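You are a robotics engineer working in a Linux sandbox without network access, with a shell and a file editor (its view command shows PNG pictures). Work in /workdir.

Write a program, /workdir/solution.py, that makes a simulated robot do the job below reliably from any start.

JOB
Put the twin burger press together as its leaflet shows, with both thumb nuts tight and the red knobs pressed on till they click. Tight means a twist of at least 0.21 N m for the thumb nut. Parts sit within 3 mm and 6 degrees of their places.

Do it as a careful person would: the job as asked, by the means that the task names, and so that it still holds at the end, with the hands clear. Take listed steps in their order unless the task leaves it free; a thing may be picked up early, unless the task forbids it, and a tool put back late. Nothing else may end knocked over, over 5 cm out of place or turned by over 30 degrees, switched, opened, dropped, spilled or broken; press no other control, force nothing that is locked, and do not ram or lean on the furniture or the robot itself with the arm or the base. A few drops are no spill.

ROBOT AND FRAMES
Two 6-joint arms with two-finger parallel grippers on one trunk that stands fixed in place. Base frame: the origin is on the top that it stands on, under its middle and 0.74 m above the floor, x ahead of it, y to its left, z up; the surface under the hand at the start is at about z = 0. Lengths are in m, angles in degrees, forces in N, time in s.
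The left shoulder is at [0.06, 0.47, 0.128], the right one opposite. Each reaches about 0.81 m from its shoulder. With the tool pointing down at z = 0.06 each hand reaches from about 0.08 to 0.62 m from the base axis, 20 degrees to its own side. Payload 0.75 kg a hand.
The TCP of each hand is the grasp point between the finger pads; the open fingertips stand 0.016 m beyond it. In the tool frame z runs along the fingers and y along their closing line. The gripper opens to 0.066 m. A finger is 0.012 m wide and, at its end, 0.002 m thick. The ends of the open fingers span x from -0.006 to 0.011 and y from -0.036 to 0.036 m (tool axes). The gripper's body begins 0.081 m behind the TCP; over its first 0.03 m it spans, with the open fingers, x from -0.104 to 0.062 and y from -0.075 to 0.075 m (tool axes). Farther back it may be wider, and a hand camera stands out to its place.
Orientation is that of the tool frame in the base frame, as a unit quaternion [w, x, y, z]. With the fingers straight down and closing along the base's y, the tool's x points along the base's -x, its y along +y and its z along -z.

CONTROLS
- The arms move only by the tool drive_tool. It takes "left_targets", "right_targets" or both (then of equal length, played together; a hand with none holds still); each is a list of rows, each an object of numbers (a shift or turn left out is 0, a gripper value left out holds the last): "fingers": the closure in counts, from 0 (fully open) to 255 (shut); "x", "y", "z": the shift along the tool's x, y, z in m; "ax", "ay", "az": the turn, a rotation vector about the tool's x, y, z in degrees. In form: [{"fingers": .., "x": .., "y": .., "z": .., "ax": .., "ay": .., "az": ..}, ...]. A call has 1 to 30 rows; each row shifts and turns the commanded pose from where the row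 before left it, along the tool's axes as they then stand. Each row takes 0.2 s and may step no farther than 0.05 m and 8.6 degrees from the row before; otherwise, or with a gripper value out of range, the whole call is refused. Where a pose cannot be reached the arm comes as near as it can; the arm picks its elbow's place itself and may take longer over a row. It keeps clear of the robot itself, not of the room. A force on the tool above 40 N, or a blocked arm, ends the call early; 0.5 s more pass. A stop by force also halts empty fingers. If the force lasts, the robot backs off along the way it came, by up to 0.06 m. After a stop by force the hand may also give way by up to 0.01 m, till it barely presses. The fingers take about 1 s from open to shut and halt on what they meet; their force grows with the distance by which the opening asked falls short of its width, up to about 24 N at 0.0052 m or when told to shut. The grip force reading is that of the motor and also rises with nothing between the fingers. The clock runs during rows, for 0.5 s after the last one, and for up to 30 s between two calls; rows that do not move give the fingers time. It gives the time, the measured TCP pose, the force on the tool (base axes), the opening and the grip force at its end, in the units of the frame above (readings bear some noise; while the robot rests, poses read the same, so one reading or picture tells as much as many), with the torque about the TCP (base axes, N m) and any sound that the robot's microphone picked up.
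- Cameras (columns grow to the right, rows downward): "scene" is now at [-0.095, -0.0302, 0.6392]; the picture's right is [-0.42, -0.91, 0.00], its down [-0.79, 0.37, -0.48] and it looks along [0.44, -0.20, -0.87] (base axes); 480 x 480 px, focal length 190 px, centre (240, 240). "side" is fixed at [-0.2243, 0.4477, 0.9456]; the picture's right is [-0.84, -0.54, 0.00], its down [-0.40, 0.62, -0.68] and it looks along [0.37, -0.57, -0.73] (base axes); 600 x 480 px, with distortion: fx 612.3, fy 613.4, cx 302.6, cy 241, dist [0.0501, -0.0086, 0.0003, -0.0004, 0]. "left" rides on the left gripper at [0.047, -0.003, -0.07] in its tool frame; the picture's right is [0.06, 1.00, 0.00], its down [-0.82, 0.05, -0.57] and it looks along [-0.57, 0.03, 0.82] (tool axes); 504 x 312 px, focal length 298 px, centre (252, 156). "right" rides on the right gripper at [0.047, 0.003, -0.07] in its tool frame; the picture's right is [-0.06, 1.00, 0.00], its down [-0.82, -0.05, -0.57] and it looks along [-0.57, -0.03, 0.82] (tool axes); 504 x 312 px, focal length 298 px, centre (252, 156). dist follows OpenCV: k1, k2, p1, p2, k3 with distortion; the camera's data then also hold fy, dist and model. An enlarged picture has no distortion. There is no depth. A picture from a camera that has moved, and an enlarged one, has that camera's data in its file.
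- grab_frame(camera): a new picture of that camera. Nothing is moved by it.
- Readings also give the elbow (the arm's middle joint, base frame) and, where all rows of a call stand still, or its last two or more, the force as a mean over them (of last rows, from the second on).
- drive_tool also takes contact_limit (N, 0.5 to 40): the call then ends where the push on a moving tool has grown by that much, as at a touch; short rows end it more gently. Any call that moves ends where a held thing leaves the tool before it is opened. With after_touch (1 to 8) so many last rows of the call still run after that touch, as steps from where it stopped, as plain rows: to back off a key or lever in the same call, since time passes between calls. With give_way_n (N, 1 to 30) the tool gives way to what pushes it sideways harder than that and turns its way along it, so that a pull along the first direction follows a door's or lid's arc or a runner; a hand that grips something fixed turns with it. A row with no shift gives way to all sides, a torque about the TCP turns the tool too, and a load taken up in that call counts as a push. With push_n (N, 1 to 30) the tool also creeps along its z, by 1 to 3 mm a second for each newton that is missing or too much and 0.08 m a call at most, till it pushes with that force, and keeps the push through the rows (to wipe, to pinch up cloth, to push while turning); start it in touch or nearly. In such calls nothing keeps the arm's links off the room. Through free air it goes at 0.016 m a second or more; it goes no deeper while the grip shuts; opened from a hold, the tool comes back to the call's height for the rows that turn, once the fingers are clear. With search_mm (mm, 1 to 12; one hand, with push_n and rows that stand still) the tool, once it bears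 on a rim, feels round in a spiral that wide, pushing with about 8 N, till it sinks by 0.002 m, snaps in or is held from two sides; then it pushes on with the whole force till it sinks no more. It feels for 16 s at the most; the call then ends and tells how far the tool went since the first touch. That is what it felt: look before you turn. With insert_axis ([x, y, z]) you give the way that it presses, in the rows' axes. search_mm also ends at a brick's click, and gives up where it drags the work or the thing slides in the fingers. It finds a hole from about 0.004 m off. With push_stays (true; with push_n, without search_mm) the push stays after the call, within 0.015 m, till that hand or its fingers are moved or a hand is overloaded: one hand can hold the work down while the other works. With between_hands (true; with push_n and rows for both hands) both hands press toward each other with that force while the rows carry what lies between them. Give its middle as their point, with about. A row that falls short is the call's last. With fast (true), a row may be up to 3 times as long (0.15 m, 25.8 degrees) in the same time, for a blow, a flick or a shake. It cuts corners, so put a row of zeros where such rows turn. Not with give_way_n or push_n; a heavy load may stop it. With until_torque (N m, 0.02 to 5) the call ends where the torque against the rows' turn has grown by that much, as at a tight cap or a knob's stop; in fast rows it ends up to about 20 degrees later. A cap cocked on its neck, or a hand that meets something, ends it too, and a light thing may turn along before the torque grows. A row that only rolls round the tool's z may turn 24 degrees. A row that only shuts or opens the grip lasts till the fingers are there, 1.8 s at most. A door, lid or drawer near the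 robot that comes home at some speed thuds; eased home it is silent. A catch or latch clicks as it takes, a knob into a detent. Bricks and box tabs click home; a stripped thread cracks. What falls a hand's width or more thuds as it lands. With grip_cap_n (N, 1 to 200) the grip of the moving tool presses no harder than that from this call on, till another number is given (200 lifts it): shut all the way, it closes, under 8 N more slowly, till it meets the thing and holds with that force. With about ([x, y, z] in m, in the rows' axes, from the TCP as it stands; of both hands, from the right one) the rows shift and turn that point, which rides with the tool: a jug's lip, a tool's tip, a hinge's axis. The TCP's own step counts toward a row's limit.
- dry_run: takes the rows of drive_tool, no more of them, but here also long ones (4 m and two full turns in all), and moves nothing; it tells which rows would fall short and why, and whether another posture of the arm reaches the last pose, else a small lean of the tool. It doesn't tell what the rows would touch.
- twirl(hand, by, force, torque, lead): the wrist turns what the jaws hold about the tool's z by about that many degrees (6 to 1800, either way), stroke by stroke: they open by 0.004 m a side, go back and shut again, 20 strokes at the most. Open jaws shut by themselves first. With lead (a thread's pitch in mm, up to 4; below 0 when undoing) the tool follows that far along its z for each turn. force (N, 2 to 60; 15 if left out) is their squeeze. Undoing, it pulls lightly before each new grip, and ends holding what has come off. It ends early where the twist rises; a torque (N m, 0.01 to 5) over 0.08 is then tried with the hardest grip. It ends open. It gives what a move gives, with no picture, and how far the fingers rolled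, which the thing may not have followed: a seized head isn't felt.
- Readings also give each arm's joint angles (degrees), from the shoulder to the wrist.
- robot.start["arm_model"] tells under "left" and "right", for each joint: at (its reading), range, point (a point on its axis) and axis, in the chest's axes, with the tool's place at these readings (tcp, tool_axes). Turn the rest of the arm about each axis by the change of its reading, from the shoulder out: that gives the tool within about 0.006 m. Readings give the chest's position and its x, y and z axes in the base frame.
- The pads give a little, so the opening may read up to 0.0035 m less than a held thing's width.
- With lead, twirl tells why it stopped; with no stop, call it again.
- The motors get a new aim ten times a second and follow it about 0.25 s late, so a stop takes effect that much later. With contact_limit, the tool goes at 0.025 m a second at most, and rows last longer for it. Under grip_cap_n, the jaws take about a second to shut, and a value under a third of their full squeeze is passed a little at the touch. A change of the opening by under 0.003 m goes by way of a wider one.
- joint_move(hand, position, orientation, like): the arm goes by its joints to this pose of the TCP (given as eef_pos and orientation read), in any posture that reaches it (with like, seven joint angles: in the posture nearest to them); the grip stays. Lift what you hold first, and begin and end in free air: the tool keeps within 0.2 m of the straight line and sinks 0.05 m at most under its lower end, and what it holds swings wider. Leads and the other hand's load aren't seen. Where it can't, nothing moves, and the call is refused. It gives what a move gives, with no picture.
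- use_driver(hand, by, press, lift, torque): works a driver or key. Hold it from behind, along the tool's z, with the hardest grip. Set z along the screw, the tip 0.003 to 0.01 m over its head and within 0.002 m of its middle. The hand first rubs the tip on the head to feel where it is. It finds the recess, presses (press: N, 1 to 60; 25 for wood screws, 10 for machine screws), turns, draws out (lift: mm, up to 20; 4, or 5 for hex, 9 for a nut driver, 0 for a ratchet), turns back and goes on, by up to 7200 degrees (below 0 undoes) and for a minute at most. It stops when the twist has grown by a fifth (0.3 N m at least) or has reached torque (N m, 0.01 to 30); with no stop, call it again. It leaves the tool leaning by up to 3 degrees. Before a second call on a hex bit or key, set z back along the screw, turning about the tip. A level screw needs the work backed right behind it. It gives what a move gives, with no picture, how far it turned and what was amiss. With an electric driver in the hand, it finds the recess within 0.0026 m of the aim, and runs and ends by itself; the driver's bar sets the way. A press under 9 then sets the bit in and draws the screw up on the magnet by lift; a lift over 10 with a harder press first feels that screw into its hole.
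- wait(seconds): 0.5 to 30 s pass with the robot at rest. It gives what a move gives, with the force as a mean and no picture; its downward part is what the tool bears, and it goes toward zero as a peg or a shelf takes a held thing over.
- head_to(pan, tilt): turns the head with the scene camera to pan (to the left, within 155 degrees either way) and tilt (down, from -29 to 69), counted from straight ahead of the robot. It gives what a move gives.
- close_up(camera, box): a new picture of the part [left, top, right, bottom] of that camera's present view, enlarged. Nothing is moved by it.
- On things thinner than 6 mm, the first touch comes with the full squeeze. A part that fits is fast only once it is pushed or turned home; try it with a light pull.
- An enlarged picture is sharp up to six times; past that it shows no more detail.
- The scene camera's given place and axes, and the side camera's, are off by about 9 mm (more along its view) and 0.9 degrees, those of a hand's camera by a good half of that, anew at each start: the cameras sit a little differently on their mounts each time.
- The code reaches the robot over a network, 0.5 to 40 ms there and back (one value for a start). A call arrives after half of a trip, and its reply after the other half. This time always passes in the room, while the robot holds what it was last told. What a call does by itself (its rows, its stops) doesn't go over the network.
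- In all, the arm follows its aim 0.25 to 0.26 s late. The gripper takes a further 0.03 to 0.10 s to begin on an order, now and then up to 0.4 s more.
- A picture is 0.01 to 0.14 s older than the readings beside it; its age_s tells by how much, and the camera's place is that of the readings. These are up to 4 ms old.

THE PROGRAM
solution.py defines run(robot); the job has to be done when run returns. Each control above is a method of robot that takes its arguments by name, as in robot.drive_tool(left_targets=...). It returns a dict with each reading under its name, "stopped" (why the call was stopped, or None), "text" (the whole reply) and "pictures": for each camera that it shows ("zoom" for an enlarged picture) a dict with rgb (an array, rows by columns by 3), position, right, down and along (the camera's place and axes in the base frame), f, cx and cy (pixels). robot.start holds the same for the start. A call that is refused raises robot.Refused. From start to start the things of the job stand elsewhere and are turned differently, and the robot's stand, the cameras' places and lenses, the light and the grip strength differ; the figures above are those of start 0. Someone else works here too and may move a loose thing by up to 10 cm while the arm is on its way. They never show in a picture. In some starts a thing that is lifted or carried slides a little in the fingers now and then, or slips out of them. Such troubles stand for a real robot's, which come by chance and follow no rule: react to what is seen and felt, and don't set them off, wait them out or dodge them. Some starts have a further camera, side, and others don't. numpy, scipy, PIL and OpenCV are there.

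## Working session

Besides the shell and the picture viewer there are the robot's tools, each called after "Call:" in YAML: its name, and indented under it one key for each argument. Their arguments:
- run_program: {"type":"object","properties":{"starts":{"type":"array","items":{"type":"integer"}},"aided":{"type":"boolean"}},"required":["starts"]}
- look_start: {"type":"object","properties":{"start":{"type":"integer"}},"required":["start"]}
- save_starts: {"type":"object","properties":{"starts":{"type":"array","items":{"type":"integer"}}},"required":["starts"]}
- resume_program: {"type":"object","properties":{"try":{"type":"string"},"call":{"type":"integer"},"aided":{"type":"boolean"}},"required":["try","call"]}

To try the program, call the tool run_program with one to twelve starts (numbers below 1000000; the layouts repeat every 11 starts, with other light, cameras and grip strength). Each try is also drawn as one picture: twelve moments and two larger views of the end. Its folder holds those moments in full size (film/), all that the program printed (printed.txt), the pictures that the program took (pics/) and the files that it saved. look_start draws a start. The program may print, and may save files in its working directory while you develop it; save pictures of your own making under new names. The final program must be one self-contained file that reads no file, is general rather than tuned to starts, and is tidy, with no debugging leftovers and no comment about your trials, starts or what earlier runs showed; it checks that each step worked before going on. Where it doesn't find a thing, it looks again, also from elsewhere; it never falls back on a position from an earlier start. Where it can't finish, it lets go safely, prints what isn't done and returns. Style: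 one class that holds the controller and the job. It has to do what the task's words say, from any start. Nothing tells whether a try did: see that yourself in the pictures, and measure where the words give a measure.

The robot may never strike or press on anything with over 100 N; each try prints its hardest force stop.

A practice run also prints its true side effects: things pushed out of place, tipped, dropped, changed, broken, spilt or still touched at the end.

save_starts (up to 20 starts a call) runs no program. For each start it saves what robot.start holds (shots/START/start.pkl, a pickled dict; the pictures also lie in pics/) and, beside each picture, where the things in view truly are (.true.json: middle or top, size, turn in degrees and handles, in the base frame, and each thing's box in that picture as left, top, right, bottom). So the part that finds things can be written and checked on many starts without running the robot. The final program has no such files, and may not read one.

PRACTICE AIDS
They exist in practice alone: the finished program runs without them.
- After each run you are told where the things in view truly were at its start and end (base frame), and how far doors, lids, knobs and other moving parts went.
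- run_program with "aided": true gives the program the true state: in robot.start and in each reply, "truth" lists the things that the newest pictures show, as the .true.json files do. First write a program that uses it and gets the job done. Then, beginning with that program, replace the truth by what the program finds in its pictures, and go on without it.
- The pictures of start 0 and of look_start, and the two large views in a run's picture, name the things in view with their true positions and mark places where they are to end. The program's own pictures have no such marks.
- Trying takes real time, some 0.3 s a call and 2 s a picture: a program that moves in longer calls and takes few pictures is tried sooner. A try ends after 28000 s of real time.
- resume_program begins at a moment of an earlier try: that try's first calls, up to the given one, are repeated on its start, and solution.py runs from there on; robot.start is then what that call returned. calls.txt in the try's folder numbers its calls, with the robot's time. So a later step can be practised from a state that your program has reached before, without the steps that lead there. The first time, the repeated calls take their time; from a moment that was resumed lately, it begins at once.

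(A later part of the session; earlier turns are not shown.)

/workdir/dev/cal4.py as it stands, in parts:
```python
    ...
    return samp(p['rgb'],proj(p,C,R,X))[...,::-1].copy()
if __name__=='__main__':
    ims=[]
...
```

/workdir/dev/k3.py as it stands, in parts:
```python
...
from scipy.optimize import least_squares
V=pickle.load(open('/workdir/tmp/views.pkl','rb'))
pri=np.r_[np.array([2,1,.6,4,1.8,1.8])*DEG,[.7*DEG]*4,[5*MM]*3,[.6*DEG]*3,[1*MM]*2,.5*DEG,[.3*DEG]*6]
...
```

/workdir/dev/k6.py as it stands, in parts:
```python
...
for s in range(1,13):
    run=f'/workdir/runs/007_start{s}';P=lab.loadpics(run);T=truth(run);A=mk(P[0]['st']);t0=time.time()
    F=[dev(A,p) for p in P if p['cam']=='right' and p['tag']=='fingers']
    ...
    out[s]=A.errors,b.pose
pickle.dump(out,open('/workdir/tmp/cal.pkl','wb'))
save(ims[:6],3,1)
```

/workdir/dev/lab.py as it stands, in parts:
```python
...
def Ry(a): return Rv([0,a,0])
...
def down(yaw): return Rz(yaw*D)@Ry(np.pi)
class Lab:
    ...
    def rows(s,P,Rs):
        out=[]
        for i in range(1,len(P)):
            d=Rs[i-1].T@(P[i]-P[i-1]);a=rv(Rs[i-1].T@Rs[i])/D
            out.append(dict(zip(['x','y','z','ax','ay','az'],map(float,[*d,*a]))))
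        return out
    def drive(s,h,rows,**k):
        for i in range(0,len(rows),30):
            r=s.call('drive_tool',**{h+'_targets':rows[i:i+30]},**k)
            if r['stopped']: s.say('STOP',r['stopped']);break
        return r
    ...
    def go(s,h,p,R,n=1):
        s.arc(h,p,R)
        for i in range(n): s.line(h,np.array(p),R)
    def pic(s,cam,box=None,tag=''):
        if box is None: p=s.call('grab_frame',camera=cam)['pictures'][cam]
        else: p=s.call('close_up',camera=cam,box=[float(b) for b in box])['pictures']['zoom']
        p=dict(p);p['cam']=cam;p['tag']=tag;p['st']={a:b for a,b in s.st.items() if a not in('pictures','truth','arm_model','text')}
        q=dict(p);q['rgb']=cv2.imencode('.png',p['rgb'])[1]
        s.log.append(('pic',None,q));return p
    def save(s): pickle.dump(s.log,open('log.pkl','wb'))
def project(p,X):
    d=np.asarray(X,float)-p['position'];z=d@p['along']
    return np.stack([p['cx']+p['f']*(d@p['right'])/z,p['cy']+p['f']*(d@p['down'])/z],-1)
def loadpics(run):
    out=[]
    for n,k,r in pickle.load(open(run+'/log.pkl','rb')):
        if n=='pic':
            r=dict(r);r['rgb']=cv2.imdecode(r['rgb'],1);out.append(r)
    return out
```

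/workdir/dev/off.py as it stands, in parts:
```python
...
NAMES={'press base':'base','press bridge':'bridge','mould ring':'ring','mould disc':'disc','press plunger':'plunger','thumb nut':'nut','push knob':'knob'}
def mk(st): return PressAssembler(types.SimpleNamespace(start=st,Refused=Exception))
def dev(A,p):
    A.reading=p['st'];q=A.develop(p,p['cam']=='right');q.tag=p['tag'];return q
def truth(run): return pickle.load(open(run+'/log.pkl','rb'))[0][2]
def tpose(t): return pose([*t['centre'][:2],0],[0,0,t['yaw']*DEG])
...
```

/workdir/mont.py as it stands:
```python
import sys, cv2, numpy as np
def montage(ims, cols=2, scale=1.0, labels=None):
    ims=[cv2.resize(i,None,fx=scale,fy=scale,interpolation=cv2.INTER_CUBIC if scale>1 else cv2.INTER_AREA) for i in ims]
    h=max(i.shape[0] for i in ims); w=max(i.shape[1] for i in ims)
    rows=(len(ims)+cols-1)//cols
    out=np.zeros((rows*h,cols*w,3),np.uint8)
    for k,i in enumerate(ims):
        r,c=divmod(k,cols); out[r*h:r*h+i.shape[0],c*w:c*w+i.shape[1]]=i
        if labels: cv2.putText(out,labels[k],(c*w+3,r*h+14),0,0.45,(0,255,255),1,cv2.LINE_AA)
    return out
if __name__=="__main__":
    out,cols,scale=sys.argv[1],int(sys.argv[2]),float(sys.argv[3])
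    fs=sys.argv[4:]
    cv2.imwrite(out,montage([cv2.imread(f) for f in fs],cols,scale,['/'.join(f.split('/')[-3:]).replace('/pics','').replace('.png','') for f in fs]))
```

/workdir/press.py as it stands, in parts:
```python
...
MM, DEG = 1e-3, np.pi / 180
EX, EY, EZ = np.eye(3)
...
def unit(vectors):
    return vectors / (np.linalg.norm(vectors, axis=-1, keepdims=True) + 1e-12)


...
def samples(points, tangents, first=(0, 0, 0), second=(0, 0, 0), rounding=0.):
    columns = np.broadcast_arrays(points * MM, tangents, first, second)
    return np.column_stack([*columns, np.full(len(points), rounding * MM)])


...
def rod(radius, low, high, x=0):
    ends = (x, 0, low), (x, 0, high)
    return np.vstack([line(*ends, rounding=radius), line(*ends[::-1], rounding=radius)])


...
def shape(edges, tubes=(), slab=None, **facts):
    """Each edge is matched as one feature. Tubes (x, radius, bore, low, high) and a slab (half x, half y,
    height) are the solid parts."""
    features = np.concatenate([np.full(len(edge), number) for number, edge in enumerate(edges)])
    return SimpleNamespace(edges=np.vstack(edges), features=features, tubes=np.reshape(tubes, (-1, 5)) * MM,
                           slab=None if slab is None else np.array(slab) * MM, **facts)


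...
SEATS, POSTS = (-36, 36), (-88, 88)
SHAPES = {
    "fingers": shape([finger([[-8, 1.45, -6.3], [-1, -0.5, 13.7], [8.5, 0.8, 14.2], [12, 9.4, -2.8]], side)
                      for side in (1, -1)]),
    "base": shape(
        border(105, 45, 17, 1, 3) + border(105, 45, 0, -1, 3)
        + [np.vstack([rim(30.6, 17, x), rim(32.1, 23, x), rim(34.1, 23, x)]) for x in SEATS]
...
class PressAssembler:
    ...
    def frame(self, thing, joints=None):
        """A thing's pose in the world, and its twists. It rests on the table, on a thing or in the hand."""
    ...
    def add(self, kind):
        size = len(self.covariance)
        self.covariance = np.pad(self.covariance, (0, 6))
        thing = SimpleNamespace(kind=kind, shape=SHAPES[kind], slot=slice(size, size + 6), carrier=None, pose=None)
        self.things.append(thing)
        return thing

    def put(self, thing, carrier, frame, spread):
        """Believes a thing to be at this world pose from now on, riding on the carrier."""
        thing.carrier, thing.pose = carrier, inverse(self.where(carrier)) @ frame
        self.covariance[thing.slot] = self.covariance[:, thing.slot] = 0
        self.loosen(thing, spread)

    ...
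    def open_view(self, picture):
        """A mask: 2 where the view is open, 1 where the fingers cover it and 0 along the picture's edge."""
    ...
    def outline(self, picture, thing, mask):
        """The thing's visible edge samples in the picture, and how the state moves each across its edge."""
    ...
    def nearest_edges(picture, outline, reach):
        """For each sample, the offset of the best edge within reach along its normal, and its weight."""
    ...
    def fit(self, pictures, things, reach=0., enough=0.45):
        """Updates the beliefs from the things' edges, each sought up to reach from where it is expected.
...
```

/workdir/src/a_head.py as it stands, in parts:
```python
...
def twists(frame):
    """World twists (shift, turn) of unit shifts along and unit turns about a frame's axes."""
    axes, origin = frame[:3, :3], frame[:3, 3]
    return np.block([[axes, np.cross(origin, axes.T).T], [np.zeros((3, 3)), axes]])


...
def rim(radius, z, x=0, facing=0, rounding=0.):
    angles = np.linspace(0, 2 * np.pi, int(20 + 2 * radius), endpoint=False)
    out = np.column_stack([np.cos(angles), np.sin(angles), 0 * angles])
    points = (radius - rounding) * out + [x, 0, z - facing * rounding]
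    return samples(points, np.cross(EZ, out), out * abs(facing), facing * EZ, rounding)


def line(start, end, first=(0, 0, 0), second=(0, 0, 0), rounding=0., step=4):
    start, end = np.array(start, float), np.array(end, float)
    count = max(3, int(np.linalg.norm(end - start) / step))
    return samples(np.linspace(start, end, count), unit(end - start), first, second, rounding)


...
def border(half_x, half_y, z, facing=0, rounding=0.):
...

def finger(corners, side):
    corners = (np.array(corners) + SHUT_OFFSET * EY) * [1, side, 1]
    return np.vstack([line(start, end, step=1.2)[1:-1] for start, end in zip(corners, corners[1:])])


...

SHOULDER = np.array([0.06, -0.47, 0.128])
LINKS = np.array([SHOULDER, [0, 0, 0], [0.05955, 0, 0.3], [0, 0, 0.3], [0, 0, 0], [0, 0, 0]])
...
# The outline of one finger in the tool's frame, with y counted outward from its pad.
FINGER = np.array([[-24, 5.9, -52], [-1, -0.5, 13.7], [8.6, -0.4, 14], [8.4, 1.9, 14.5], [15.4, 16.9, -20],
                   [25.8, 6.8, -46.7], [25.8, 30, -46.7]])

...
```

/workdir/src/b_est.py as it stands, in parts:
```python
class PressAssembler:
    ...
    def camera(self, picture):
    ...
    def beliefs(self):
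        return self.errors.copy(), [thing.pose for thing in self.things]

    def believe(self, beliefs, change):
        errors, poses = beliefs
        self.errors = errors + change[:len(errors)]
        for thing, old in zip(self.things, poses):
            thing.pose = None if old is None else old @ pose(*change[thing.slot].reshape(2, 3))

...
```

View /workdir/tmp/a.png

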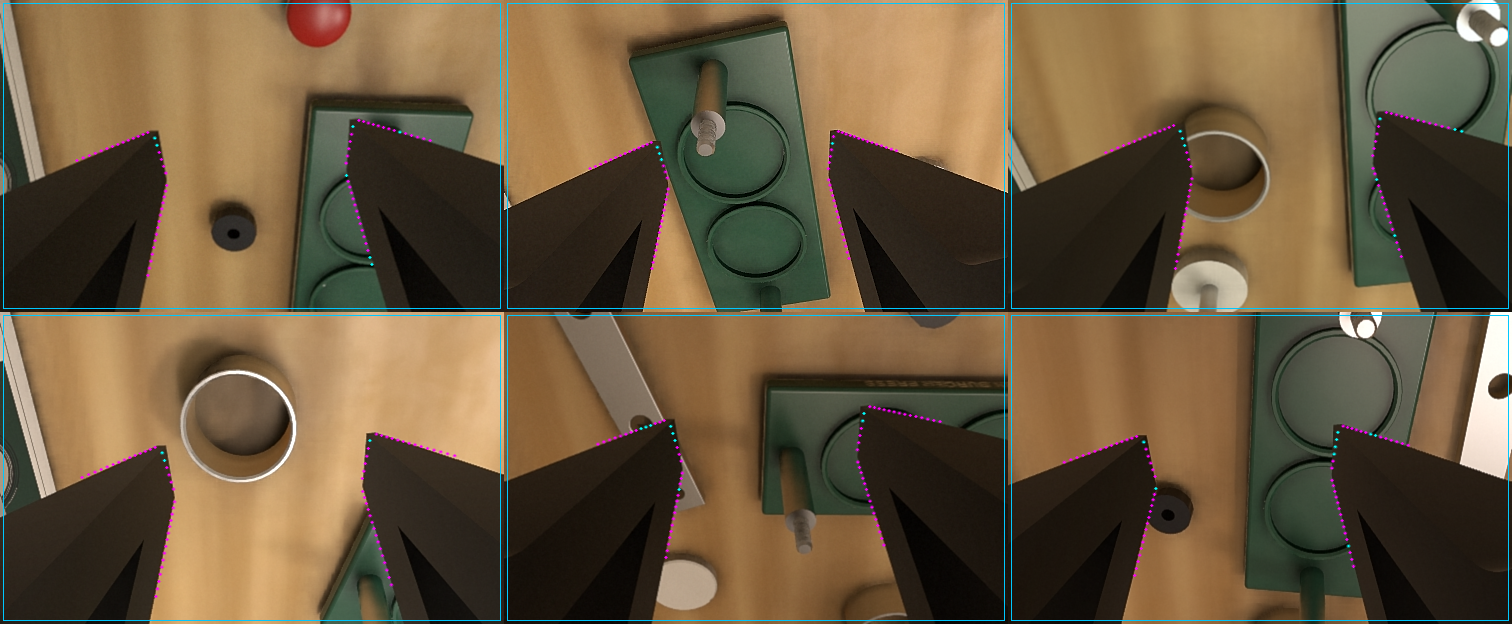

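```bash
cd /workdir && cp solution.py dev/collect1.py && cat > solution.py <<'E'
import sys; sys.path.insert(0,'/workdir/dev')
from lab import *
def run(robot):
    s=Lab(robot);h='right'
    T=robot.start['truth']
    s.log.append(('truth',None,T))
    K=('mould ring','mould disc','press plunger','thumb nut','push knob','press bridge')
    b=np.array([t for t in T if t['name']=='press base'][0]['centre'])
    def shot(p,R):
        s.go(h,np.array(p),R,0);s.drive(h,[{}]*2)
        f=s.pic(h,tag='base')
        def z(X,w,tag):
            u=project(f,X);d=np.linalg.norm(X-f['position'])
            if d>.4 or not(20<u[0]<484 and 10<u[1]<290): return
            w=max(42,w*298/d+22);u=np.clip(u,[w,w*.62],[504-w,312-w*.62])
            s.pic(h,[u[0]-w,u[1]-w*.62,u[0]+w,u[1]+w*.62],tag=tag)
        z(b,.1,'base')
        for t in T:
            if t['name'] in K:
                c=np.array(t['centre']);z(c,.04,t['name'])
                if 'plunger' in t['name']: z(c+[0,0,.035],.02,'tip');z(c-[0,0,.04],.03,'head')
    try:
        s.go('left',[.34,.47,.25],down(0),0);s.go('right',[.34,-.44,.27],down(0),0)
        for g in(200,128,0):
            s.drive(h,[{'fingers':g}]);s.pic(h,[112,30,392,203],'fingers')
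        for p,yaw,lean in[([.3,-.2,.2],0,0),([.3,-.22,.15],0,25),([.3,-.3,.15],-70,25),([.3,-.3,.15],-30,25),([.26,-.25,.15],-90,20),([.33,-.3,.16],90,25),([.25,-.1,.14],90,30),([.25,-.1,.14],40,30),([.35,-.15,.16],-90,20),([.38,-.3,.16],170,20),([.3,-.42,.15],0,20)]:
            shot(p,down(yaw)@Ry(-lean*D))
    finally: s.save()
E
```

```text
(no output)
```

Call:
run_program:
  starts: [0,3,9]
  aided: true

```text
start 0: the program ran to its end; ended at 72 s after 81 calls; force stops 0; side effects: none; picture: runs/008_start0/film.png
truly, at the start (base frame, m): press base middle [0.265, -0.21, 0.051], turned -90.0 degrees; press bridge middle [0.089, -0.279, 0.005], turned -180.0 degrees; mould ring middle [0.319, 0.08, 0.016], turned -7.0 degrees; mould disc middle [0.33, -0.006, 0.005], turned 10.0 degrees; press plunger middle [0.136, -0.077, 0.047], turned 132.0 degrees; mould ring middle [0.159, 0.114, 0.016], turned -7.0 degrees; mould disc middle [0.109, -0.2, 0.005], turned -34.0 degrees; press plunger middle [0.235, -0.411, 0.047], turned -27.0 degrees; thumb nut middle [0.318, -0.45, 0.008], turned -168.0 degrees; push knob middle [0.382, -0.3, 0.013], turned -65.0 degrees; thumb nut middle [0.036, -0.345, 0.008], turned -17.0 degrees; push knob middle [0.403, -0.405, 0.013], turned 122.0 degrees; mustard jar middle [0.29, 0.565, 0.053], turned -93.0 degrees; pump stand middle [0.283, 0.41, 0.02], turned -90.0 degrees; sauce pump leaflet middle [0.599, 0.41, 0.133], turned -90.0 degrees; pump barrel middle [0.369, 0.265, 0.067], turned 90.0 degrees
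truly, at the end (base frame, m): press base middle [0.265, -0.21, 0.051], turned -90.0 degrees; press bridge middle [0.089, -0.279, 0.005], turned -180.0 degrees; mould ring middle [0.319, 0.08, 0.016], turned -7.0 degrees; mould disc middle [0.33, -0.006, 0.005], turned 10.0 degrees; press plunger middle [0.136, -0.077, 0.047], turned 132.0 degrees; mould ring middle [0.159, 0.114, 0.016], turned -7.0 degrees; mould disc middle [0.109, -0.2, 0.005], turned -34.0 degrees; press plunger middle [0.235, -0.411, 0.047], turned -27.0 degrees; thumb nut middle [0.318, -0.45, 0.008], turned -168.0 degrees; push knob middle [0.382, -0.3, 0.013], turned -65.0 degrees; thumb nut middle [0.036, -0.345, 0.008], turned -17.0 degrees; push knob middle [0.403, -0.405, 0.013], turned 122.0 degrees; mustard jar middle [0.29, 0.565, 0.053], turned -93.0 degrees; pump stand middle [0.283, 0.41, 0.02], turned -90.0 degrees; ketchup jar middle [0.19, 0.565, 0.053], turned -86.0 degrees; pump barrel middle [0.321, 0.265, 0.067], turned 90.0 degrees

start 3: the program ran to its end; ended at 74 s after 88 calls; force stops 0; side effects: none; picture: runs/008_start3/film.png
truly, at the start (base frame, m): press base middle [0.239, -0.25, 0.051], turned -85.0 degrees; press bridge middle [0.316, 0.026, 0.005], turned -33.0 degrees; mould ring middle [0.359, -0.244, 0.016], turned -102.0 degrees; mould disc middle [0.095, 0.016, 0.005], turned 113.0 degrees; press plunger middle [0.268, -0.455, 0.047], turned 170.0 degrees; mould ring middle [0.082, -0.3, 0.016], turned 158.0 degrees; mould disc middle [0.087, -0.132, 0.005], turned 146.0 degrees; press plunger middle [0.375, -0.145, 0.047], turned 161.0 degrees; thumb nut middle [0.184, -0.514, 0.008], turned 81.0 degrees; push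 knob middle [0.335, -0.368, 0.013], turned -174.0 degrees; thumb nut middle [0.304, -0.531, 0.008], turned 118.0 degrees; push knob middle [0.37, -0.449, 0.013], turned 3.0 degrees; mustard jar middle [0.29, 0.565, 0.053], turned -93.0 degrees; pump stand middle [0.283, 0.41, 0.02], turned -90.0 degrees; sauce pump leaflet middle [0.599, 0.41, 0.133], turned -90.0 degrees; pump barrel middle [0.369, 0.265, 0.067], turned 90.0 degrees
truly, at the end (base frame, m): press base middle [0.239, -0.25, 0.051], turned -85.0 degrees; press bridge middle [0.316, 0.026, 0.005], turned -33.0 degrees; mould ring middle [0.359, -0.244, 0.016], turned -102.0 degrees; mould disc middle [0.095, 0.016, 0.005], turned 113.0 degrees; press plunger middle [0.268, -0.455, 0.047], turned 170.0 degrees; mould ring middle [0.082, -0.3, 0.016], turned 158.0 degrees; mould disc middle [0.087, -0.132, 0.005], turned 146.0 degrees; press plunger middle [0.41, -0.076, 0.047], turned 150.0 degrees; thumb nut middle [0.184, -0.514, 0.008], turned 81.0 degrees; push knob middle [0.335, -0.368, 0.013], turned -174.0 degrees; thumb nut middle [0.304, -0.531, 0.008], turned 118.0 degrees; push knob middle [0.37, -0.449, 0.013], turned 3.0 degrees; mustard jar middle [0.29, 0.565, 0.053], turned -93.0 degrees; pump stand middle [0.283, 0.41, 0.02], turned -90.0 degrees; ketchup jar middle [0.19, 0.565, 0.053], turned -86.0 degrees; pump barrel middle [0.321, 0.265, 0.067], turned 90.0 degrees

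start 9: the program ran to its end; ended at 80 s after 89 calls; force stops 0; side effects: none; picture: runs/008_start9/film.png
truly, at the start (base frame, m): press base middle [0.333, -0.275, 0.051], turned -86.0 degrees; press bridge middle [0.093, -0.167, 0.005], turned 143.0 degrees; mould ring middle [0.515, 0.013, 0.016], turned 21.0 degrees; mould disc middle [0.311, 0.075, 0.005], turned -96.0 degrees; press plunger middle [0.224, -0.427, 0.047], turned 34.0 degrees; mould ring middle [0.288, -0.062, 0.016], turned 100.0 degrees; mould disc middle [0.125, -0.038, 0.005], turned -168.0 degrees; press plunger middle [0.392, -0.506, 0.047], turned 88.0 degrees; thumb nut middle [0.266, -0.514, 0.008], turned 14.0 degrees; push knob middle [0.158, -0.295, 0.013], turned -99.0 degrees; thumb nut middle [0.244, -0.353, 0.008], turned -115.0 degrees; push knob middle [0.378, -0.429, 0.013], turned -95.0 degrees; pump spout middle [0.309, 0.178, 0.011], turned -90.0 degrees; pump plunger middle [0.275, 0.265, 0.061], turned 90.0 degrees; pump spout middle [0.419, 0.178, 0.011], turned -90.0 degrees; pump plunger middle [0.323, 0.265, 0.061], turned 90.0 degrees
truly, at the end (base frame, m): press base middle [0.333, -0.275, 0.051], turned -86.0 degrees; press bridge middle [0.093, -0.167, 0.005], turned 143.0 degrees; mould ring middle [0.515, 0.013, 0.016], turned 21.0 degrees; mould disc middle [0.311, 0.075, 0.005], turned -96.0 degrees; press plunger middle [0.224, -0.427, 0.047], turned 34.0 degrees; mould ring middle [0.288, -0.062, 0.016], turned 100.0 degrees; mould disc middle [0.125, -0.038, 0.005], turned -168.0 degrees; press plunger middle [0.392, -0.506, 0.047], turned 88.0 degrees; thumb nut middle [0.266, -0.514, 0.008], turned 14.0 degrees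; push knob middle [0.158, -0.295, 0.013], turned -99.0 degrees; thumb nut middle [0.244, -0.353, 0.008], turned -115.0 degrees; push knob middle [0.378, -0.429, 0.013], turned -95.0 degrees; mustard jar middle [0.34, 0.565, 0.053], turned -93.0 degrees; pump stand middle [0.332, 0.41, 0.02], turned -90.0 degrees; ketchup jar middle [0.24, 0.565, 0.053], turned -86.0 degrees; pump barrel middle [0.371, 0.265, 0.067], turned 90.0 degrees
```

```bash
cd /workdir/dev && cat > k7.py <<'E'
from off import *
C={}
for s in (0,3,9):
    run=f'/workdir/runs/008_start{s}';P=lab.loadpics(run)
    for p in P:
        if p['cam']!='right' or p['f']<400 or p['tag'] in('fingers','base'): continue
        d=np.array(p['along'])+np.array(p['right'])*(252-p['cx'])/p['f']+np.array(p['down'])*(156-p['cy'])/p['f']
        ang=np.arccos(-d[2]/np.linalg.norm(d));dark=(p['rgb'].max(2)<60).mean()
        if dark<.2: C.setdefault(p['tag'],[]).append((np.sin(ang)**2/p['f']**.3,p['rgb'][::-1,60:-60,::-1],f'{s} {ang/DEG:.0f}'))
ims=[];lb=[]
for k,n in(('push knob',3),('thumb nut',1),('tip',4),('head',2),('mould ring',1),('mould disc',1)):
    for sc,im,l in sorted(C[k],key=lambda a:-a[0])[:n]: ims.append(im);lb.append(l)
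save(ims,4,1.1,lb)
E
python3 k7.py
```

```text
(no output)
```

View /workdir/tmp/a.png

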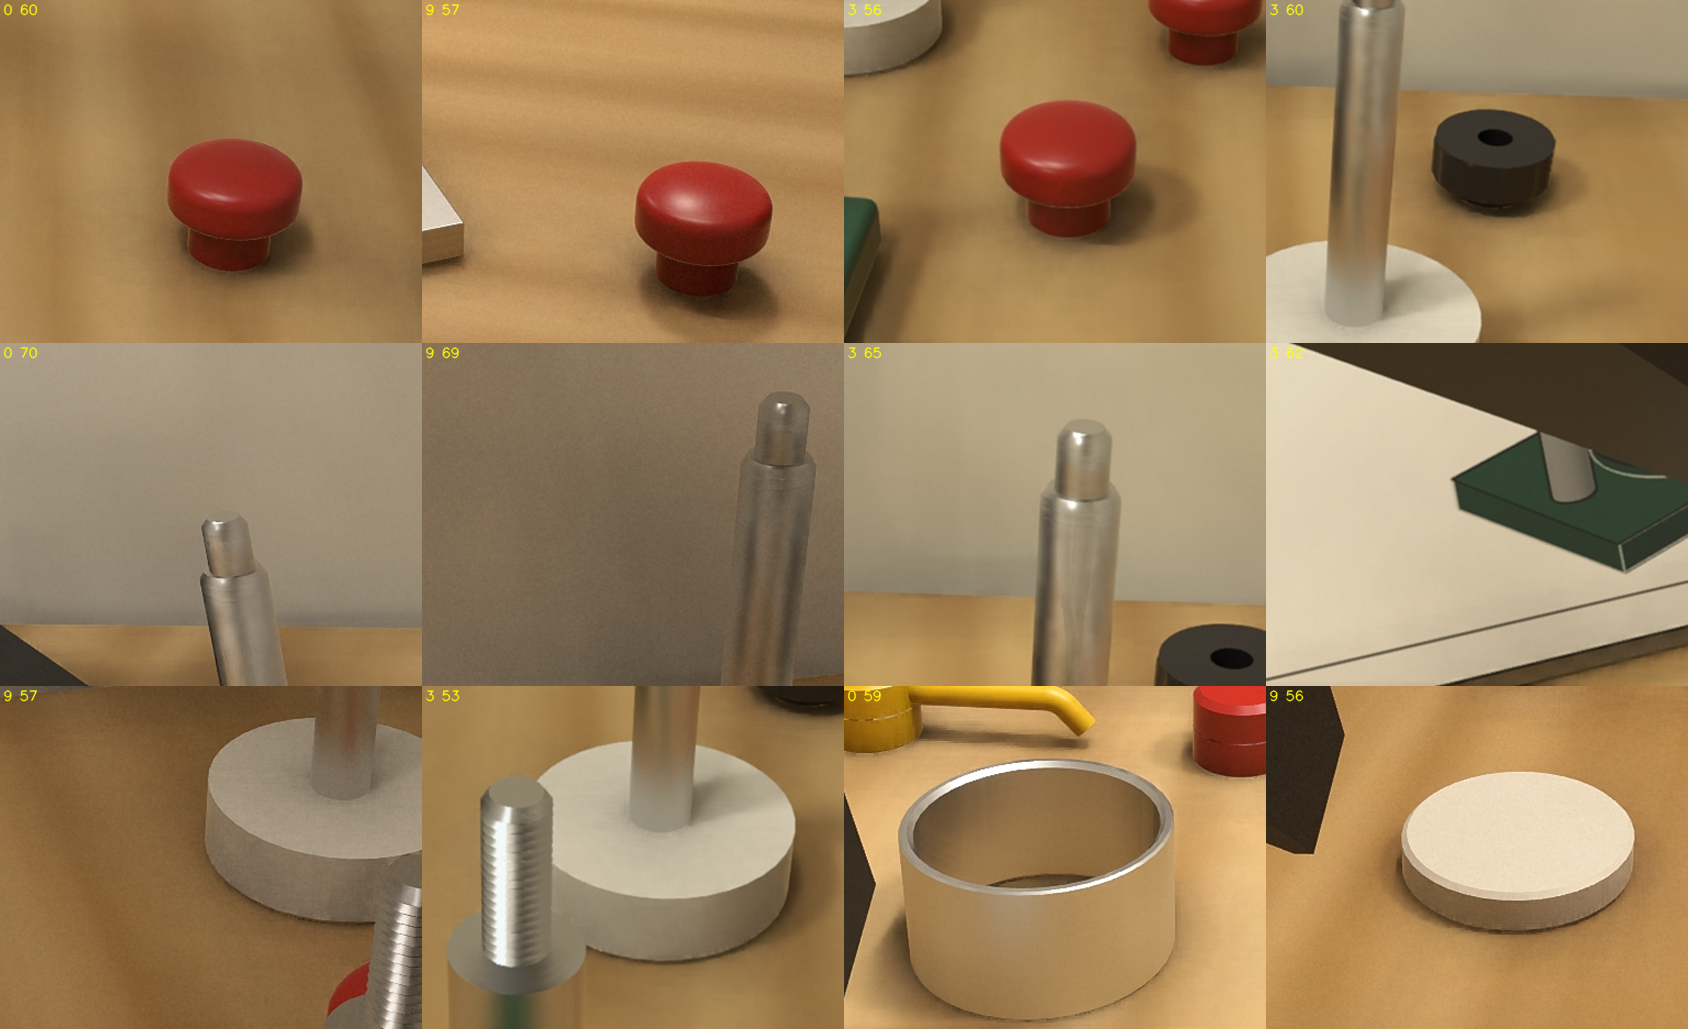

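```bash
cd /workdir/dev && cat > bundle.py <<'E'
from off import *
import os,time
P0=dict(bx=105,by=45,bz=17,brho=3,bbx=105,bby=45,bbz=0,s0r=30.6,s0z=17,s1r=32.1,s1z=23,s2r=34.1,pr=8,pz=80,tr=3,tz=102,prod=8,srod=4,
 ro=30,roz=32,ri=27,riz=30.5,rb=27,rbz=0,rrod=30,dr=26,dz=10,drho=2,dbz=0,
 hr=26,hz=14,hbz=0,hbr=26,stem=6,tipr=2.8,tipz=94.5,tiprod=4,shr=6,shz=80.5,
 gx=102,gy=14,gz=10,gs=7,gp=4.6,nr=14.8,nz=15,nh=4.2,nbz=4,nbr=14.8,kr=16,kz=25,krho=4,kbz=14,kbr=16,knr=10,
 ax=8.6,ay=-.3,az=14,cx=-1,cy=-.5,cz=13.7,ix=-8,iy=1.45,o1x=9,o1y=2.5,o2x=12,o2y=9.4)
F='/workdir/tmp/shape.pkl'
if os.path.exists(F): P0.update(pickle.load(open(F,'rb')))
def fix(e,n):
    return e[np.linspace(0,len(e)-1,n).round().astype(int)]
def R(r,z,x=0,facing=0,rounding=0.,n=60):
    a=np.linspace(0,2*np.pi,n,endpoint=False);o=np.c_[np.cos(a),np.sin(a),0*a]
    return samples((r-rounding)*o+[x,0,z-facing*rounding],np.cross(EZ,o),o*abs(facing),facing*EZ,rounding)
def L(a,b,n,first=(0,0,0),second=(0,0,0),rounding=0.):
    a=np.array(a,float);b=np.array(b,float);return samples(np.linspace(a,b,n),unit(b-a),first,second,rounding)
def Bd(hx,hy,z,facing=0,rounding=0.):
    o=[]
    for out,al,re,sp,n in (EX,EY,hx,hy,int(round(hy/5))*2+2 if hy>30 else 6),(EY,EX,hy,hx,44):
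        for s in 1,-1:
            m=s*out*(re-rounding)+(z-facing*rounding)*EZ;r=al*(sp-rounding-2);o.append(L(m-r,m+r,n,s*out*abs(facing),facing*EZ,rounding))
    return o
def edges(d):
    p=types.SimpleNamespace(**d);V=np.vstack
    def fing(s):
        f=lambda *c:(np.array(c)+10*EY)*[1,s,1]
        return V([L(f(p.ix,p.iy,-6.3),f(p.cx,p.cy,p.cz),18)[:-1],L(f(p.cx,p.cy,p.cz),f(p.ax,p.ay,p.az),10)[1:-1],L(f(p.o1x,p.o1y,12),f(p.o2x,p.o2y,-2.8),14)])
    return dict(fingers=[fing(1),fing(-1)],
      base=Bd(p.bx,p.by,p.bz,1,p.brho)+Bd(p.bbx,p.bby,p.bbz,-1,3)+[V([R(p.s0r,p.s0z,x),R(p.s1r,p.s1z,x),R(p.s2r,p.s1z,x)]) for x in SEATS]+[V([R(p.pr,p.pz,x,n=36),R(p.tr,p.tz,x,n=24),rod(p.prod,30,76,x),rod(p.srod,84,99,x)]) for x in POSTS],
      ring=[R(p.ro,p.roz),R(p.ri,p.riz),R(p.rb,p.rbz),rod(p.rrod,3,29)],
      disc=[R(p.dr,p.dz,0,1,p.drho),R(p.dr,p.dbz,0,-1,p.drho)],
      plunger=[R(p.hr,p.hz),R(p.hbr,p.hbz,0,-1,2),rod(p.stem,22,78),V([R(p.tipr,p.tipz,n=24),rod(p.tiprod,83,92),R(p.shr,p.shz,0,1,n=24)])],
      bridge=Bd(p.gx,p.gy,p.gz)+[R(p.gs,p.gz,x,n=30) for x in SEATS]+[R(p.gp,p.gz,x,n=30) for x in POSTS],
      nut=[R(p.nr,p.nz,n=50),R(p.nh,p.nz,n=26),R(p.nbr,p.nbz,0,-1,n=50)],
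      knob=[R(p.kr,p.kz,0,1,p.krho),R(p.kbr,p.kbz,0,-1,1.5),R(p.knr,0,0,-1,n=40),rod(p.knr,2,12)])
def install(d):
    for k,e in edges(d).items():
        s=SHAPES[k];s.edges=np.vstack(e);s.features=np.concatenate([np.full(len(x),i) for i,x in enumerate(e)])
    SHAPES['knob'].tubes=np.array([(0,15,0,15.5,22),(0,9.7,0,0,15)])*MM
    SHAPES['nut'].tubes=np.array([(0,14.5,4.2,4.5,15),(0,10,4,0,5)])*MM
    SHAPES['ring'].tubes=np.array([(0,30,27,0,30),(0,30,28.5,30,32)])*MM
    SHAPES['plunger'].tubes=np.array([(0,25.6,0,1,14),(0,6,0,14,80),(0,3.8,0,80,93)])*MM
def one(run):
    install(P0);keys=list(P0);E0={k:np.vstack(e) for k,e in edges(P0).items()}
    dE={k:[] for k in E0}
    for n in keys:
        for k,e in edges({**P0,n:P0[n]+.01}).items(): dE[k].append((np.vstack(e)-E0[k])/.01)
    P=lab.loadpics(run);T=truth(run);A=mk(P[0]['st'])
    V=[dev(A,p) for p in P if p['cam']=='right' and p['tag']!='survey']
    Fi=[p for p in V if p.tag=='fingers'];V=[p for p in V if p.tag!='fingers'];Bs=[p for p in V if p.tag=='base']
    c0=A.covariance.copy();A.fit(Fi,[A.fingers],.02)
    b=A.add('base');A.put(b,None,tpose([t for t in T if t['name']=='press base'][0]),(.4,.01,.01,.4))
    A.fit([p for p in Bs if p.focal<300],[b],.05);A.covariance[:22,:22]+=c0[:22,:22]*.1;A.fit(Bs,[b],.011)
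    good=[b];V=[p for p in V if p.focal>300]
    for t in T:
        if t['name'] in NAMES and t['name']!='press base':
            o=A.add(NAMES[t['name']]);A.put(o,None,tpose(t),(1,.01,.01,.4 if 'bridge' in t['name'] else .01))
    for o in A.things[2:]:
        if A.fit(V,[o],0,.4): good.append(o)
    n=len(A.covariance);m=len(keys);pri=np.zeros((n,n));pri[:22,:22]=c0[:22,:22]
    for o in A.things: pri[o.slot,o.slot]=np.diag(np.array([.4*MM,.4*MM,.02*MM,.02*DEG,.02*DEG,.4*DEG] if o.kind!='fingers' else [.05*MM]*3+[.05*DEG]*3)**2)
    H=np.zeros((n+m,n+m));g=np.zeros(n+m);H[:n,:n]=np.linalg.inv(pri);g[:22]=-H[:22,:22]@A.errors;stat={}
    for p,things in [(p,[A.fingers]) for p in Fi]+[(p,good) for p in V]:
        mask=A.open_view(p);rows=[]
        for t in things:
            o=A.outline(p,t,mask)
            if len(o.scale)<6: continue
            off,w=A.nearest_edges(p,o,WIN*MM);w0=w;w=w/(1+(off/np.maximum(.3*MM,o.scale))**2)/((.2*MM)**2+(1.5*o.scale)**2)
            al=o.across@A.frame(t,p.joints)[0][:3,:3];d=np.array(dE[t.kind])[:,o.index]
            rows.append((np.c_[o.slopes,((d[...,:3]*al).sum(2)+d[...,12]).T],off,w))
            stat.setdefault(t.kind,[]).append(np.c_[o.index,off,w0])
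        if not rows: continue
        J,r,w=(np.concatenate(c) for c in zip(*rows));Jq=J[:,:6]
        Hq=Jq.T@(Jq*w[:,None])+np.eye(6)/(.05*DEG)**2;X=J.T@(Jq*w[:,None]);K=X@np.linalg.inv(Hq)
        H+=J.T@(J*w[:,None])-K@X.T;g+=J.T@(w*r)-K@(Jq.T@(w*r))
    K=H[n:,:n]@np.linalg.inv(H[:n,:n])
    return H[n:,n:]-K@H[:n,n:],g[n:]-K@g[:n],stat,len(good)
WIN=float(sys.argv[1]) if __name__=='__main__' else .5
if __name__=='__main__':
    from multiprocessing import Pool
    runs=sorted(glob.glob('/workdir/runs/008_*'))+[f'/workdir/runs/007_start{s}' for s in(1,2,4,5,6,7,10)]
    cv2.setNumThreads(1)
    with Pool(2) as pool: out=pool.map(one,runs,1)
    H=sum(o[0] for o in out)+np.eye(len(P0))/1.**2;d=np.linalg.solve(H,sum(o[1] for o in out));sd=np.sqrt(np.diag(np.linalg.inv(H)))
    P={k:v+x for (k,v),x in zip(P0.items(),d)};pickle.dump(P,open(F,'wb'))
    if len(sys.argv)>2:
      print([o[3] for o in out]);print(' '.join(f'{k}={v:.2f}({x:+.2f})' for (k,v),x in zip(P.items(),d)))
      for k,e in edges(P).items():
        S=np.vstack([x for o in out for x in o[2].get(k,[])]);ends=np.cumsum([0]+[len(x) for x in e]);o=''
        for a,b in zip(ends,ends[1:]):
            s=S[(S[:,0]>=a)&(S[:,0]<b)];ok=s[:,2]>.25
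            if len(s): o+=f' [{len(s)} {ok.mean():.2f} {s[ok,1].std()/MM:.2f}]'
        print(k,o)
E
export OMP_NUM_THREADS=1 OPENBLAS_NUM_THREADS=1; time (python3 bundle.py 1.5; python3 bundle.py 1.2; python3 bundle.py 1;python3 bundle.py .7; python3 bundle.py .6 v)
```

```text
[11, 12, 9, 7, 7, 7, 8, 5, 3, 2]
bx=104.84(-0.01) by=44.80(-0.01) bz=16.70(-0.13) brho=2.53(-0.02) bbx=103.86(-0.06) bby=44.27(-0.02) bbz=-1.36(-0.17) s0r=30.52(-0.01) s0z=17.32(-0.10) s1r=32.10(+0.00) s1z=22.71(-0.12) s2r=34.21(+0.01) pr=8.05(+0.00) pz=80.12(-0.12) tr=3.01(+0.00) tz=102.14(-0.12) prod=7.94(+0.00) srod=3.93(-0.01) ro=29.70(-0.02) roz=32.00(-0.06) ri=26.97(-0.03) riz=30.91(-0.05) rb=26.99(-0.02) rbz=1.19(-0.01) rrod=30.23(-0.00) dr=26.21(+0.03) dz=10.03(-0.06) drho=2.12(+0.16) dbz=-0.40(-0.19) hr=26.32(+0.00) hz=15.86(-0.10) hbz=0.11(-0.09) hbr=26.40(+0.00) stem=5.97(-0.00) tipr=2.81(-0.00) tipz=94.52(-0.11) tiprod=3.98(+0.01) shr=6.09(+0.00) shz=80.74(-0.14) gx=101.94(+0.00) gy=13.81(+0.01) gz=9.51(-0.14) gs=6.81(-0.00) gp=4.63(-0.00) nr=14.53(-0.00) nz=14.98(-0.11) nh=4.16(+0.00) nbz=4.29(+0.06) nbr=14.22(+0.02) kr=15.78(+0.00) kz=23.73(-0.14) krho=3.33(-0.03) kbz=12.74(-0.15) kbr=15.80(+0.00) knr=9.70(+0.06) ax=8.55(-0.00) ay=-0.06(-0.00) az=15.92(+0.07) cx=-1.56(-0.00) cy=-0.14(+0.00) cz=15.77(+0.07) ix=-9.58(-0.01) iy=2.11(+0.01) o1x=9.05(+0.01) o1y=3.40(+0.01) o2x=11.87(+0.01) o2y=10.26(+0.03)
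fingers  [809 0.93 0.16] [826 0.98 0.23]
base  [771 0.96 0.25] [564 0.95 0.29] [2311 0.99 0.22] [2362 1.00 0.22] [280 0.69 0.43] [112 0.79 0.40] [1278 0.81 0.33] [773 0.80 0.37] [14162 0.86 0.29] [14863 0.86 0.29] [2627 0.82 0.24] [3849 0.80 0.26]
ring  [1840 0.70 0.35] [1924 0.79 0.35] [692 0.65 0.30] [287 0.47 0.31]
disc  [820 0.96 0.24] [667 0.76 0.31]
plunger  [1655 0.94 0.16] [702 0.87 0.29] [793 0.90 0.17] [669 0.59 0.20]
bridge  [24 1.00 0.39] [82 0.94 0.39] [726 0.98 0.30] [695 0.99 0.34] [575 0.94 0.31] [565 1.00 0.32] [425 0.95 0.33] [181 0.96 0.36]
nut  [2136 0.88 0.27] [1118 0.90 0.27] [1040 0.77 0.36]
knob  [847 1.00 0.19] [876 0.97 0.25] [617 0.94 0.23] [66 0.45 0.24]
real	2m3.174s
user	3m58.918s
sys	0m1.875s
```

```bash
cd /workdir && python3 - <<'E'
a=open('src/a_head.py').read()
i=a.index('def finger(');j=a.index('SHOULDER = ')
a=a[:i]+'''def finger(side):
    """The outline of a fingertip as the hand camera sees it, drawn at an opening of twice HALF_GAP."""
    strokes = np.array([[[-9.6, 2.1, -6.3], [-1.9, 0, 14.8]], [[-0.6, -0.15, 15.8], [7.6, -0.05, 15.9]],
                        [[9.05, 3.4, 12], [11.85, 10.25, -2.8]]])
    return np.vstack([line(*stroke, step=1.1) for stroke in (strokes + HALF_GAP * EY) * [1, side, 1]])


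HALF_GAP = 10
SEATS, POSTS = (-36, 36), (-88, 88)
SHAPES = {
    "fingers": shape([finger(1), finger(-1)]),
    "base": shape(
        border(104.85, 44.8, 16.85, 1, 2.55)
        + [np.vstack([rim(30.5, 17.4, x), rim(32.1, 22.85, x), rim(34.2, 22.85, x)]) for x in SEATS]
        + [np.vstack([rim(8.05, 80.25, x), rim(3, 102.3, x), rod(7.95, 30, 76, x), rod(3.95, 84, 99, x)])
           for x in POSTS],
        [(x, 34.5, 31, 17, 22) for x in SEATS] + [(x, 8, 0, 17, 80) for x in POSTS]
        + [(x, 3.7, 0, 80, 101.5) for x in POSTS], (103.8, 43.8, 16)),
    "ring": shape([np.vstack([rim(29.75, 32.05), rim(27, 31), rim(27, 1.2), rod(30.15, 3, 29)])],
                  [(0, 30, 27, 0, 31)]),
    "disc": shape([np.vstack([rim(26.2, 10.1, 0, 1, 2.1), rim(26.2, -0.1, 0, -1, 2.1)])], [(0, 25.6, 0, 0.6, 9.4)]),
    "plunger": shape([np.vstack([rim(26.3, 16), rim(26.3, 0.1, 0, -1, 2)]),
                      np.vstack([rod(6, 22, 78), rim(6.05, 80.9, 0, 1), rod(4, 83, 92), rim(2.8, 94.6)])],
                     [(0, 25.8, 0, 1, 16), (0, 6, 0, 16, 80), (0, 3.8, 0, 80, 93)]),
    "bridge": shape(border(101.95, 13.85, 9.75) + [rim(6.8, 9.75, x) for x in SEATS]
                    + [rim(4.65, 9.75, x) for x in POSTS], slab=(102, 14, 10)),
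    "nut": shape([np.vstack([rim(14.55, 15.05), rim(4.15, 15.05), rim(14.3, 4.3, 0, -1)])],
                 [(0, 14.3, 4.2, 4.5, 15), (0, 10, 4.2, 0, 4.5)]),
    "knob": shape([np.vstack([rim(15.8, 23.85, 0, 1, 3.3), rim(15.8, 12.9, 0, -1, 1.5), rim(9.7, 0, 0, -1)])],
                  [(0, 15.3, 0, 13.5, 22), (0, 9.7, 0, 0, 13.5)]),
}

'''+a[j:]
a=a.replace('''[[-24, 5.9, -52], [-1, -0.5, 13.7], [8.6, -0.4, 14], [8.4, 1.9, 14.5], [15.4, 16.9, -20],
                   [25.8, 6.8, -46.7], [25.8, 30, -46.7]]''','''[[-26, 6.7, -52], [-1.55, -0.15, 15.8], [8.55, -0.05, 15.9], [8.3, 1.7, 15.9], [15.2, 18.2, -20],
                   [25.8, 6.8, -46.7], [22, 34, -50]]''')
open('src/a_head.py','w').write(a)
b=open('src/b_est.py').read().replace('SHUT_OFFSET','HALF_GAP');open('src/b_est.py','w').write(b)
E
cat > dev/k2.py <<'E'
from off import *
out={};cal={}
for s in range(1,13):
    run=f'/workdir/runs/007_start{s}';P=lab.loadpics(run);T=truth(run);A=mk(P[0]['st'])
    F=[dev(A,p) for p in P if p['cam']=='right' and p['tag']=='fingers']
    c0=A.covariance.copy();sf=A.fit(F,[A.fingers],.02)
    b=A.add('base');B=tpose([t for t in T if t['name']=='press base'][0]);A.put(b,None,B,(.4,.01,.01,.4))
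    V=[dev(A,p) for p in P if p['cam']=='right' and p['tag']=='base']
    A.fit(V[::2],[b],.05);A.covariance[:10,:10]+=c0[:10,:10]*.1;A.fit(V,[b],.011);M=[];cal[s]=A.errors.copy(),b.pose
    for i in range(0,len(V),2):
        pics=V[i:i+2]
        C0=A.covariance.copy();bel=A.beliefs()
        A.covariance[:6,:6]+=np.eye(6)*(1*DEG)**2
        sh=A.fit(pics,[b]);C,J=A.camera(pics[0]);B=b.pose
        W=np.linalg.inv(twists(B))@(J-A.frame(b)[1])
        if sh>.6: M.append(dict(q=pics[0].joints,C=C,cov=W@A.covariance@W.T,sh=sh,B=B,given=pics[0].given))
        A.covariance=C0;A.believe(bel,np.zeros(len(C0)))
    out[s]=M
pickle.dump(out,open('/workdir/tmp/views.pkl','wb'));pickle.dump(cal,open('/workdir/tmp/cal.pkl','wb'))
E
cd dev; python3 k2.py; python3 k3.py
```

```text
1 |  chi 1.03 [0.53 0.19 0.4 ] [0.17 0.11 0.11] | s chi 0.97 [0.55 0.21 0.39] [0.17 0.11 0.11] | sb chi 0.91 [0.51 0.25 0.43] [0.16 0.11 0.1 ] 
     [ 0.84  0.08 -0.08 -0.92 -0.99 -2.23] [ 0.11  0.04 -0.03  0.11] [-1.13  0.07  0.03] [-0.01  0.34 -0.05] [-0.01 -0.01 -0.01 -0.02 -0.01  0.03]
2 |  chi 1.03 [0.33 0.19 0.28] [0.08 0.06 0.04] | s chi 1.01 [0.35 0.19 0.28] [0.08 0.06 0.04] | sb chi 0.94 [0.34 0.14 0.27] [0.08 0.06 0.05] 
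     [-1.54  0.11  0.02  3.34  0.98  0.42] [ 0.06 -0.11 -0.37 -0.1 ] [  0.37   0.24 -10.82] [0.08 0.59 0.46] [-0.   -0.03 -0.02  0.01 -0.01  0.03]
3 |  chi 0.79 [0.22 0.14 0.27] [0.1  0.07 0.07] | s chi 0.77 [0.18 0.13 0.23] [0.11 0.07 0.07] | sb chi 0.73 [0.15 0.12 0.21] [0.11 0.06 0.08] 
     [-0.56 -0.01  0.3   0.85  0.25 -0.99] [ 0.22 -0.15 -0.21  0.13] [-4.74  1.56  0.7 ] [0.06 0.34 0.18] [-0.01 -0.02 -0.01  0.01  0.   -0.03]
4 |  chi 1.02 [0.27 0.36 0.32] [0.08 0.15 0.14] | s chi 0.89 [0.26 0.28 0.28] [0.07 0.13 0.14] | sb chi 0.83 [0.22 0.34 0.33] [0.07 0.13 0.14] 
     [ 1.79  0.72  0.23 -4.65  0.08 -1.96] [ 0.12 -0.3  -0.68 -0.04] [-2.55 -1.77  5.19] [-0.38 -0.01 -0.24] [ 0.    0.01  0.01 -0.01 -0.01  0.03]
5 |  chi 1.80 [0.29 0.21 0.35] [0.15 0.14 0.07] | s chi 1.66 [0.31 0.25 0.37] [0.12 0.13 0.07] | sb chi 1.46 [0.26 0.27 0.44] [0.13 0.11 0.07] 
     [-2.19  0.6   1.04  4.91  0.7  -1.  ] [ 0.64 -0.83 -1.22 -0.19] [-2.63  5.18 -2.84] [-0.11  0.17  0.02] [ 0.02 -0.03 -0.    0.07  0.05 -0.  ]
6 |  chi 1.28 [0.22 0.21 0.36] [0.16 0.12 0.07] | s chi 1.16 [0.22 0.14 0.33] [0.17 0.12 0.07] | sb chi 1.12 [0.19 0.14 0.29] [0.17 0.12 0.07] 
     [ 1.4   0.82  0.04 -2.33 -0.79 -2.38] [ 0.36 -0.53 -0.6   0.06] [ 3.18  1.68 -0.71] [ 0.    0.05 -0.34] [ 0.   -0.01  0.02  0.    0.01 -0.01]
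7 |  chi 1.30 [0.29 0.3  0.33] [0.16 0.07 0.1 ] | s chi 1.25 [0.28 0.3  0.32] [0.17 0.08 0.1 ] | sb chi 1.15 [0.2  0.26 0.31] [0.16 0.08 0.1 ] 
     [ 0.5   0.74 -0.13 -3.79  3.16  0.9 ] [ 0.35 -0.42 -0.24  0.18] [-2.49  2.4   0.93] [0.2  0.23 0.32] [-0.02 -0.02  0.   -0.02 -0.03 -0.03]
8 |  chi 0.78 [0.18 0.11 0.15] [0.06 0.09 0.05] | s chi 0.75 [0.17 0.11 0.14] [0.06 0.08 0.05] | sb chi 0.68 [0.12 0.13 0.13] [0.07 0.08 0.05] 
     [-0.08  0.26  0.39 -0.03  0.09  1.97] [ 0.21 -0.23 -0.35  0.09] [-0.37 -1.33  5.72] [ 0.31 -0.34  0.03] [-0.   -0.    0.   -0.03  0.01  0.02]
9 |  chi 0.91 [0.45 0.3  0.28] [0.1  0.15 0.04] | s chi 0.85 [0.42 0.27 0.26] [0.1  0.16 0.04] | sb chi 0.80 [0.41 0.24 0.21] [0.1  0.16 0.05] 
     [-1.66  0.11  0.4   2.92  0.97  1.26] [ 0.34 -0.26 -0.27 -0.27] [-2.89  0.58 -6.33] [ 0.07 -0.17  0.1 ] [0.   0.01 0.03 0.   0.01 0.02]
10 |  chi 1.58 [0.44 0.32 0.35] [0.15 0.1  0.12] | s chi 1.57 [0.47 0.34 0.34] [0.15 0.11 0.12] | sb chi 1.39 [0.42 0.32 0.41] [0.14 0.11 0.11] 
     [ 1.42  0.31  0.72 -4.88  0.3  -1.92] [ 0.23 -0.16 -0.18 -0.18] [ 2.38  4.69 -2.99] [ 0.2   0.33 -0.07] [-0.01 -0.04  0.01 -0.02 -0.06 -0.06]
11 |  chi 0.95 [0.4  0.2  0.39] [0.08 0.08 0.09] | s chi 0.93 [0.4  0.2  0.36] [0.08 0.08 0.09] | sb chi 0.83 [0.35 0.19 0.28] [0.07 0.08 0.08] 
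     [-1.03  0.15  0.34  1.46  0.84 -0.26] [ 0.45 -0.4  -0.12  0.11] [ 0.47 -1.61 -3.29] [ 0.4   0.01 -0.03] [-0.    0.02  0.04 -0.01  0.01 -0.01]
12 |  chi 1.04 [0.41 0.27 0.31] [0.14 0.06 0.06] | s chi 1.01 [0.39 0.28 0.3 ] [0.14 0.05 0.06] | sb chi 0.98 [0.39 0.28 0.28] [0.14 0.05 0.06] 
     [ 0.83  0.24  0.21 -0.9  -0.97 -1.52] [ 0.04  0.01 -0.43 -0.24] [-4.69  2.37 -4.11] [ 0.23 -0.1  -0.21] [ 0.01 -0.    0.02  0.   -0.   -0.01]
```

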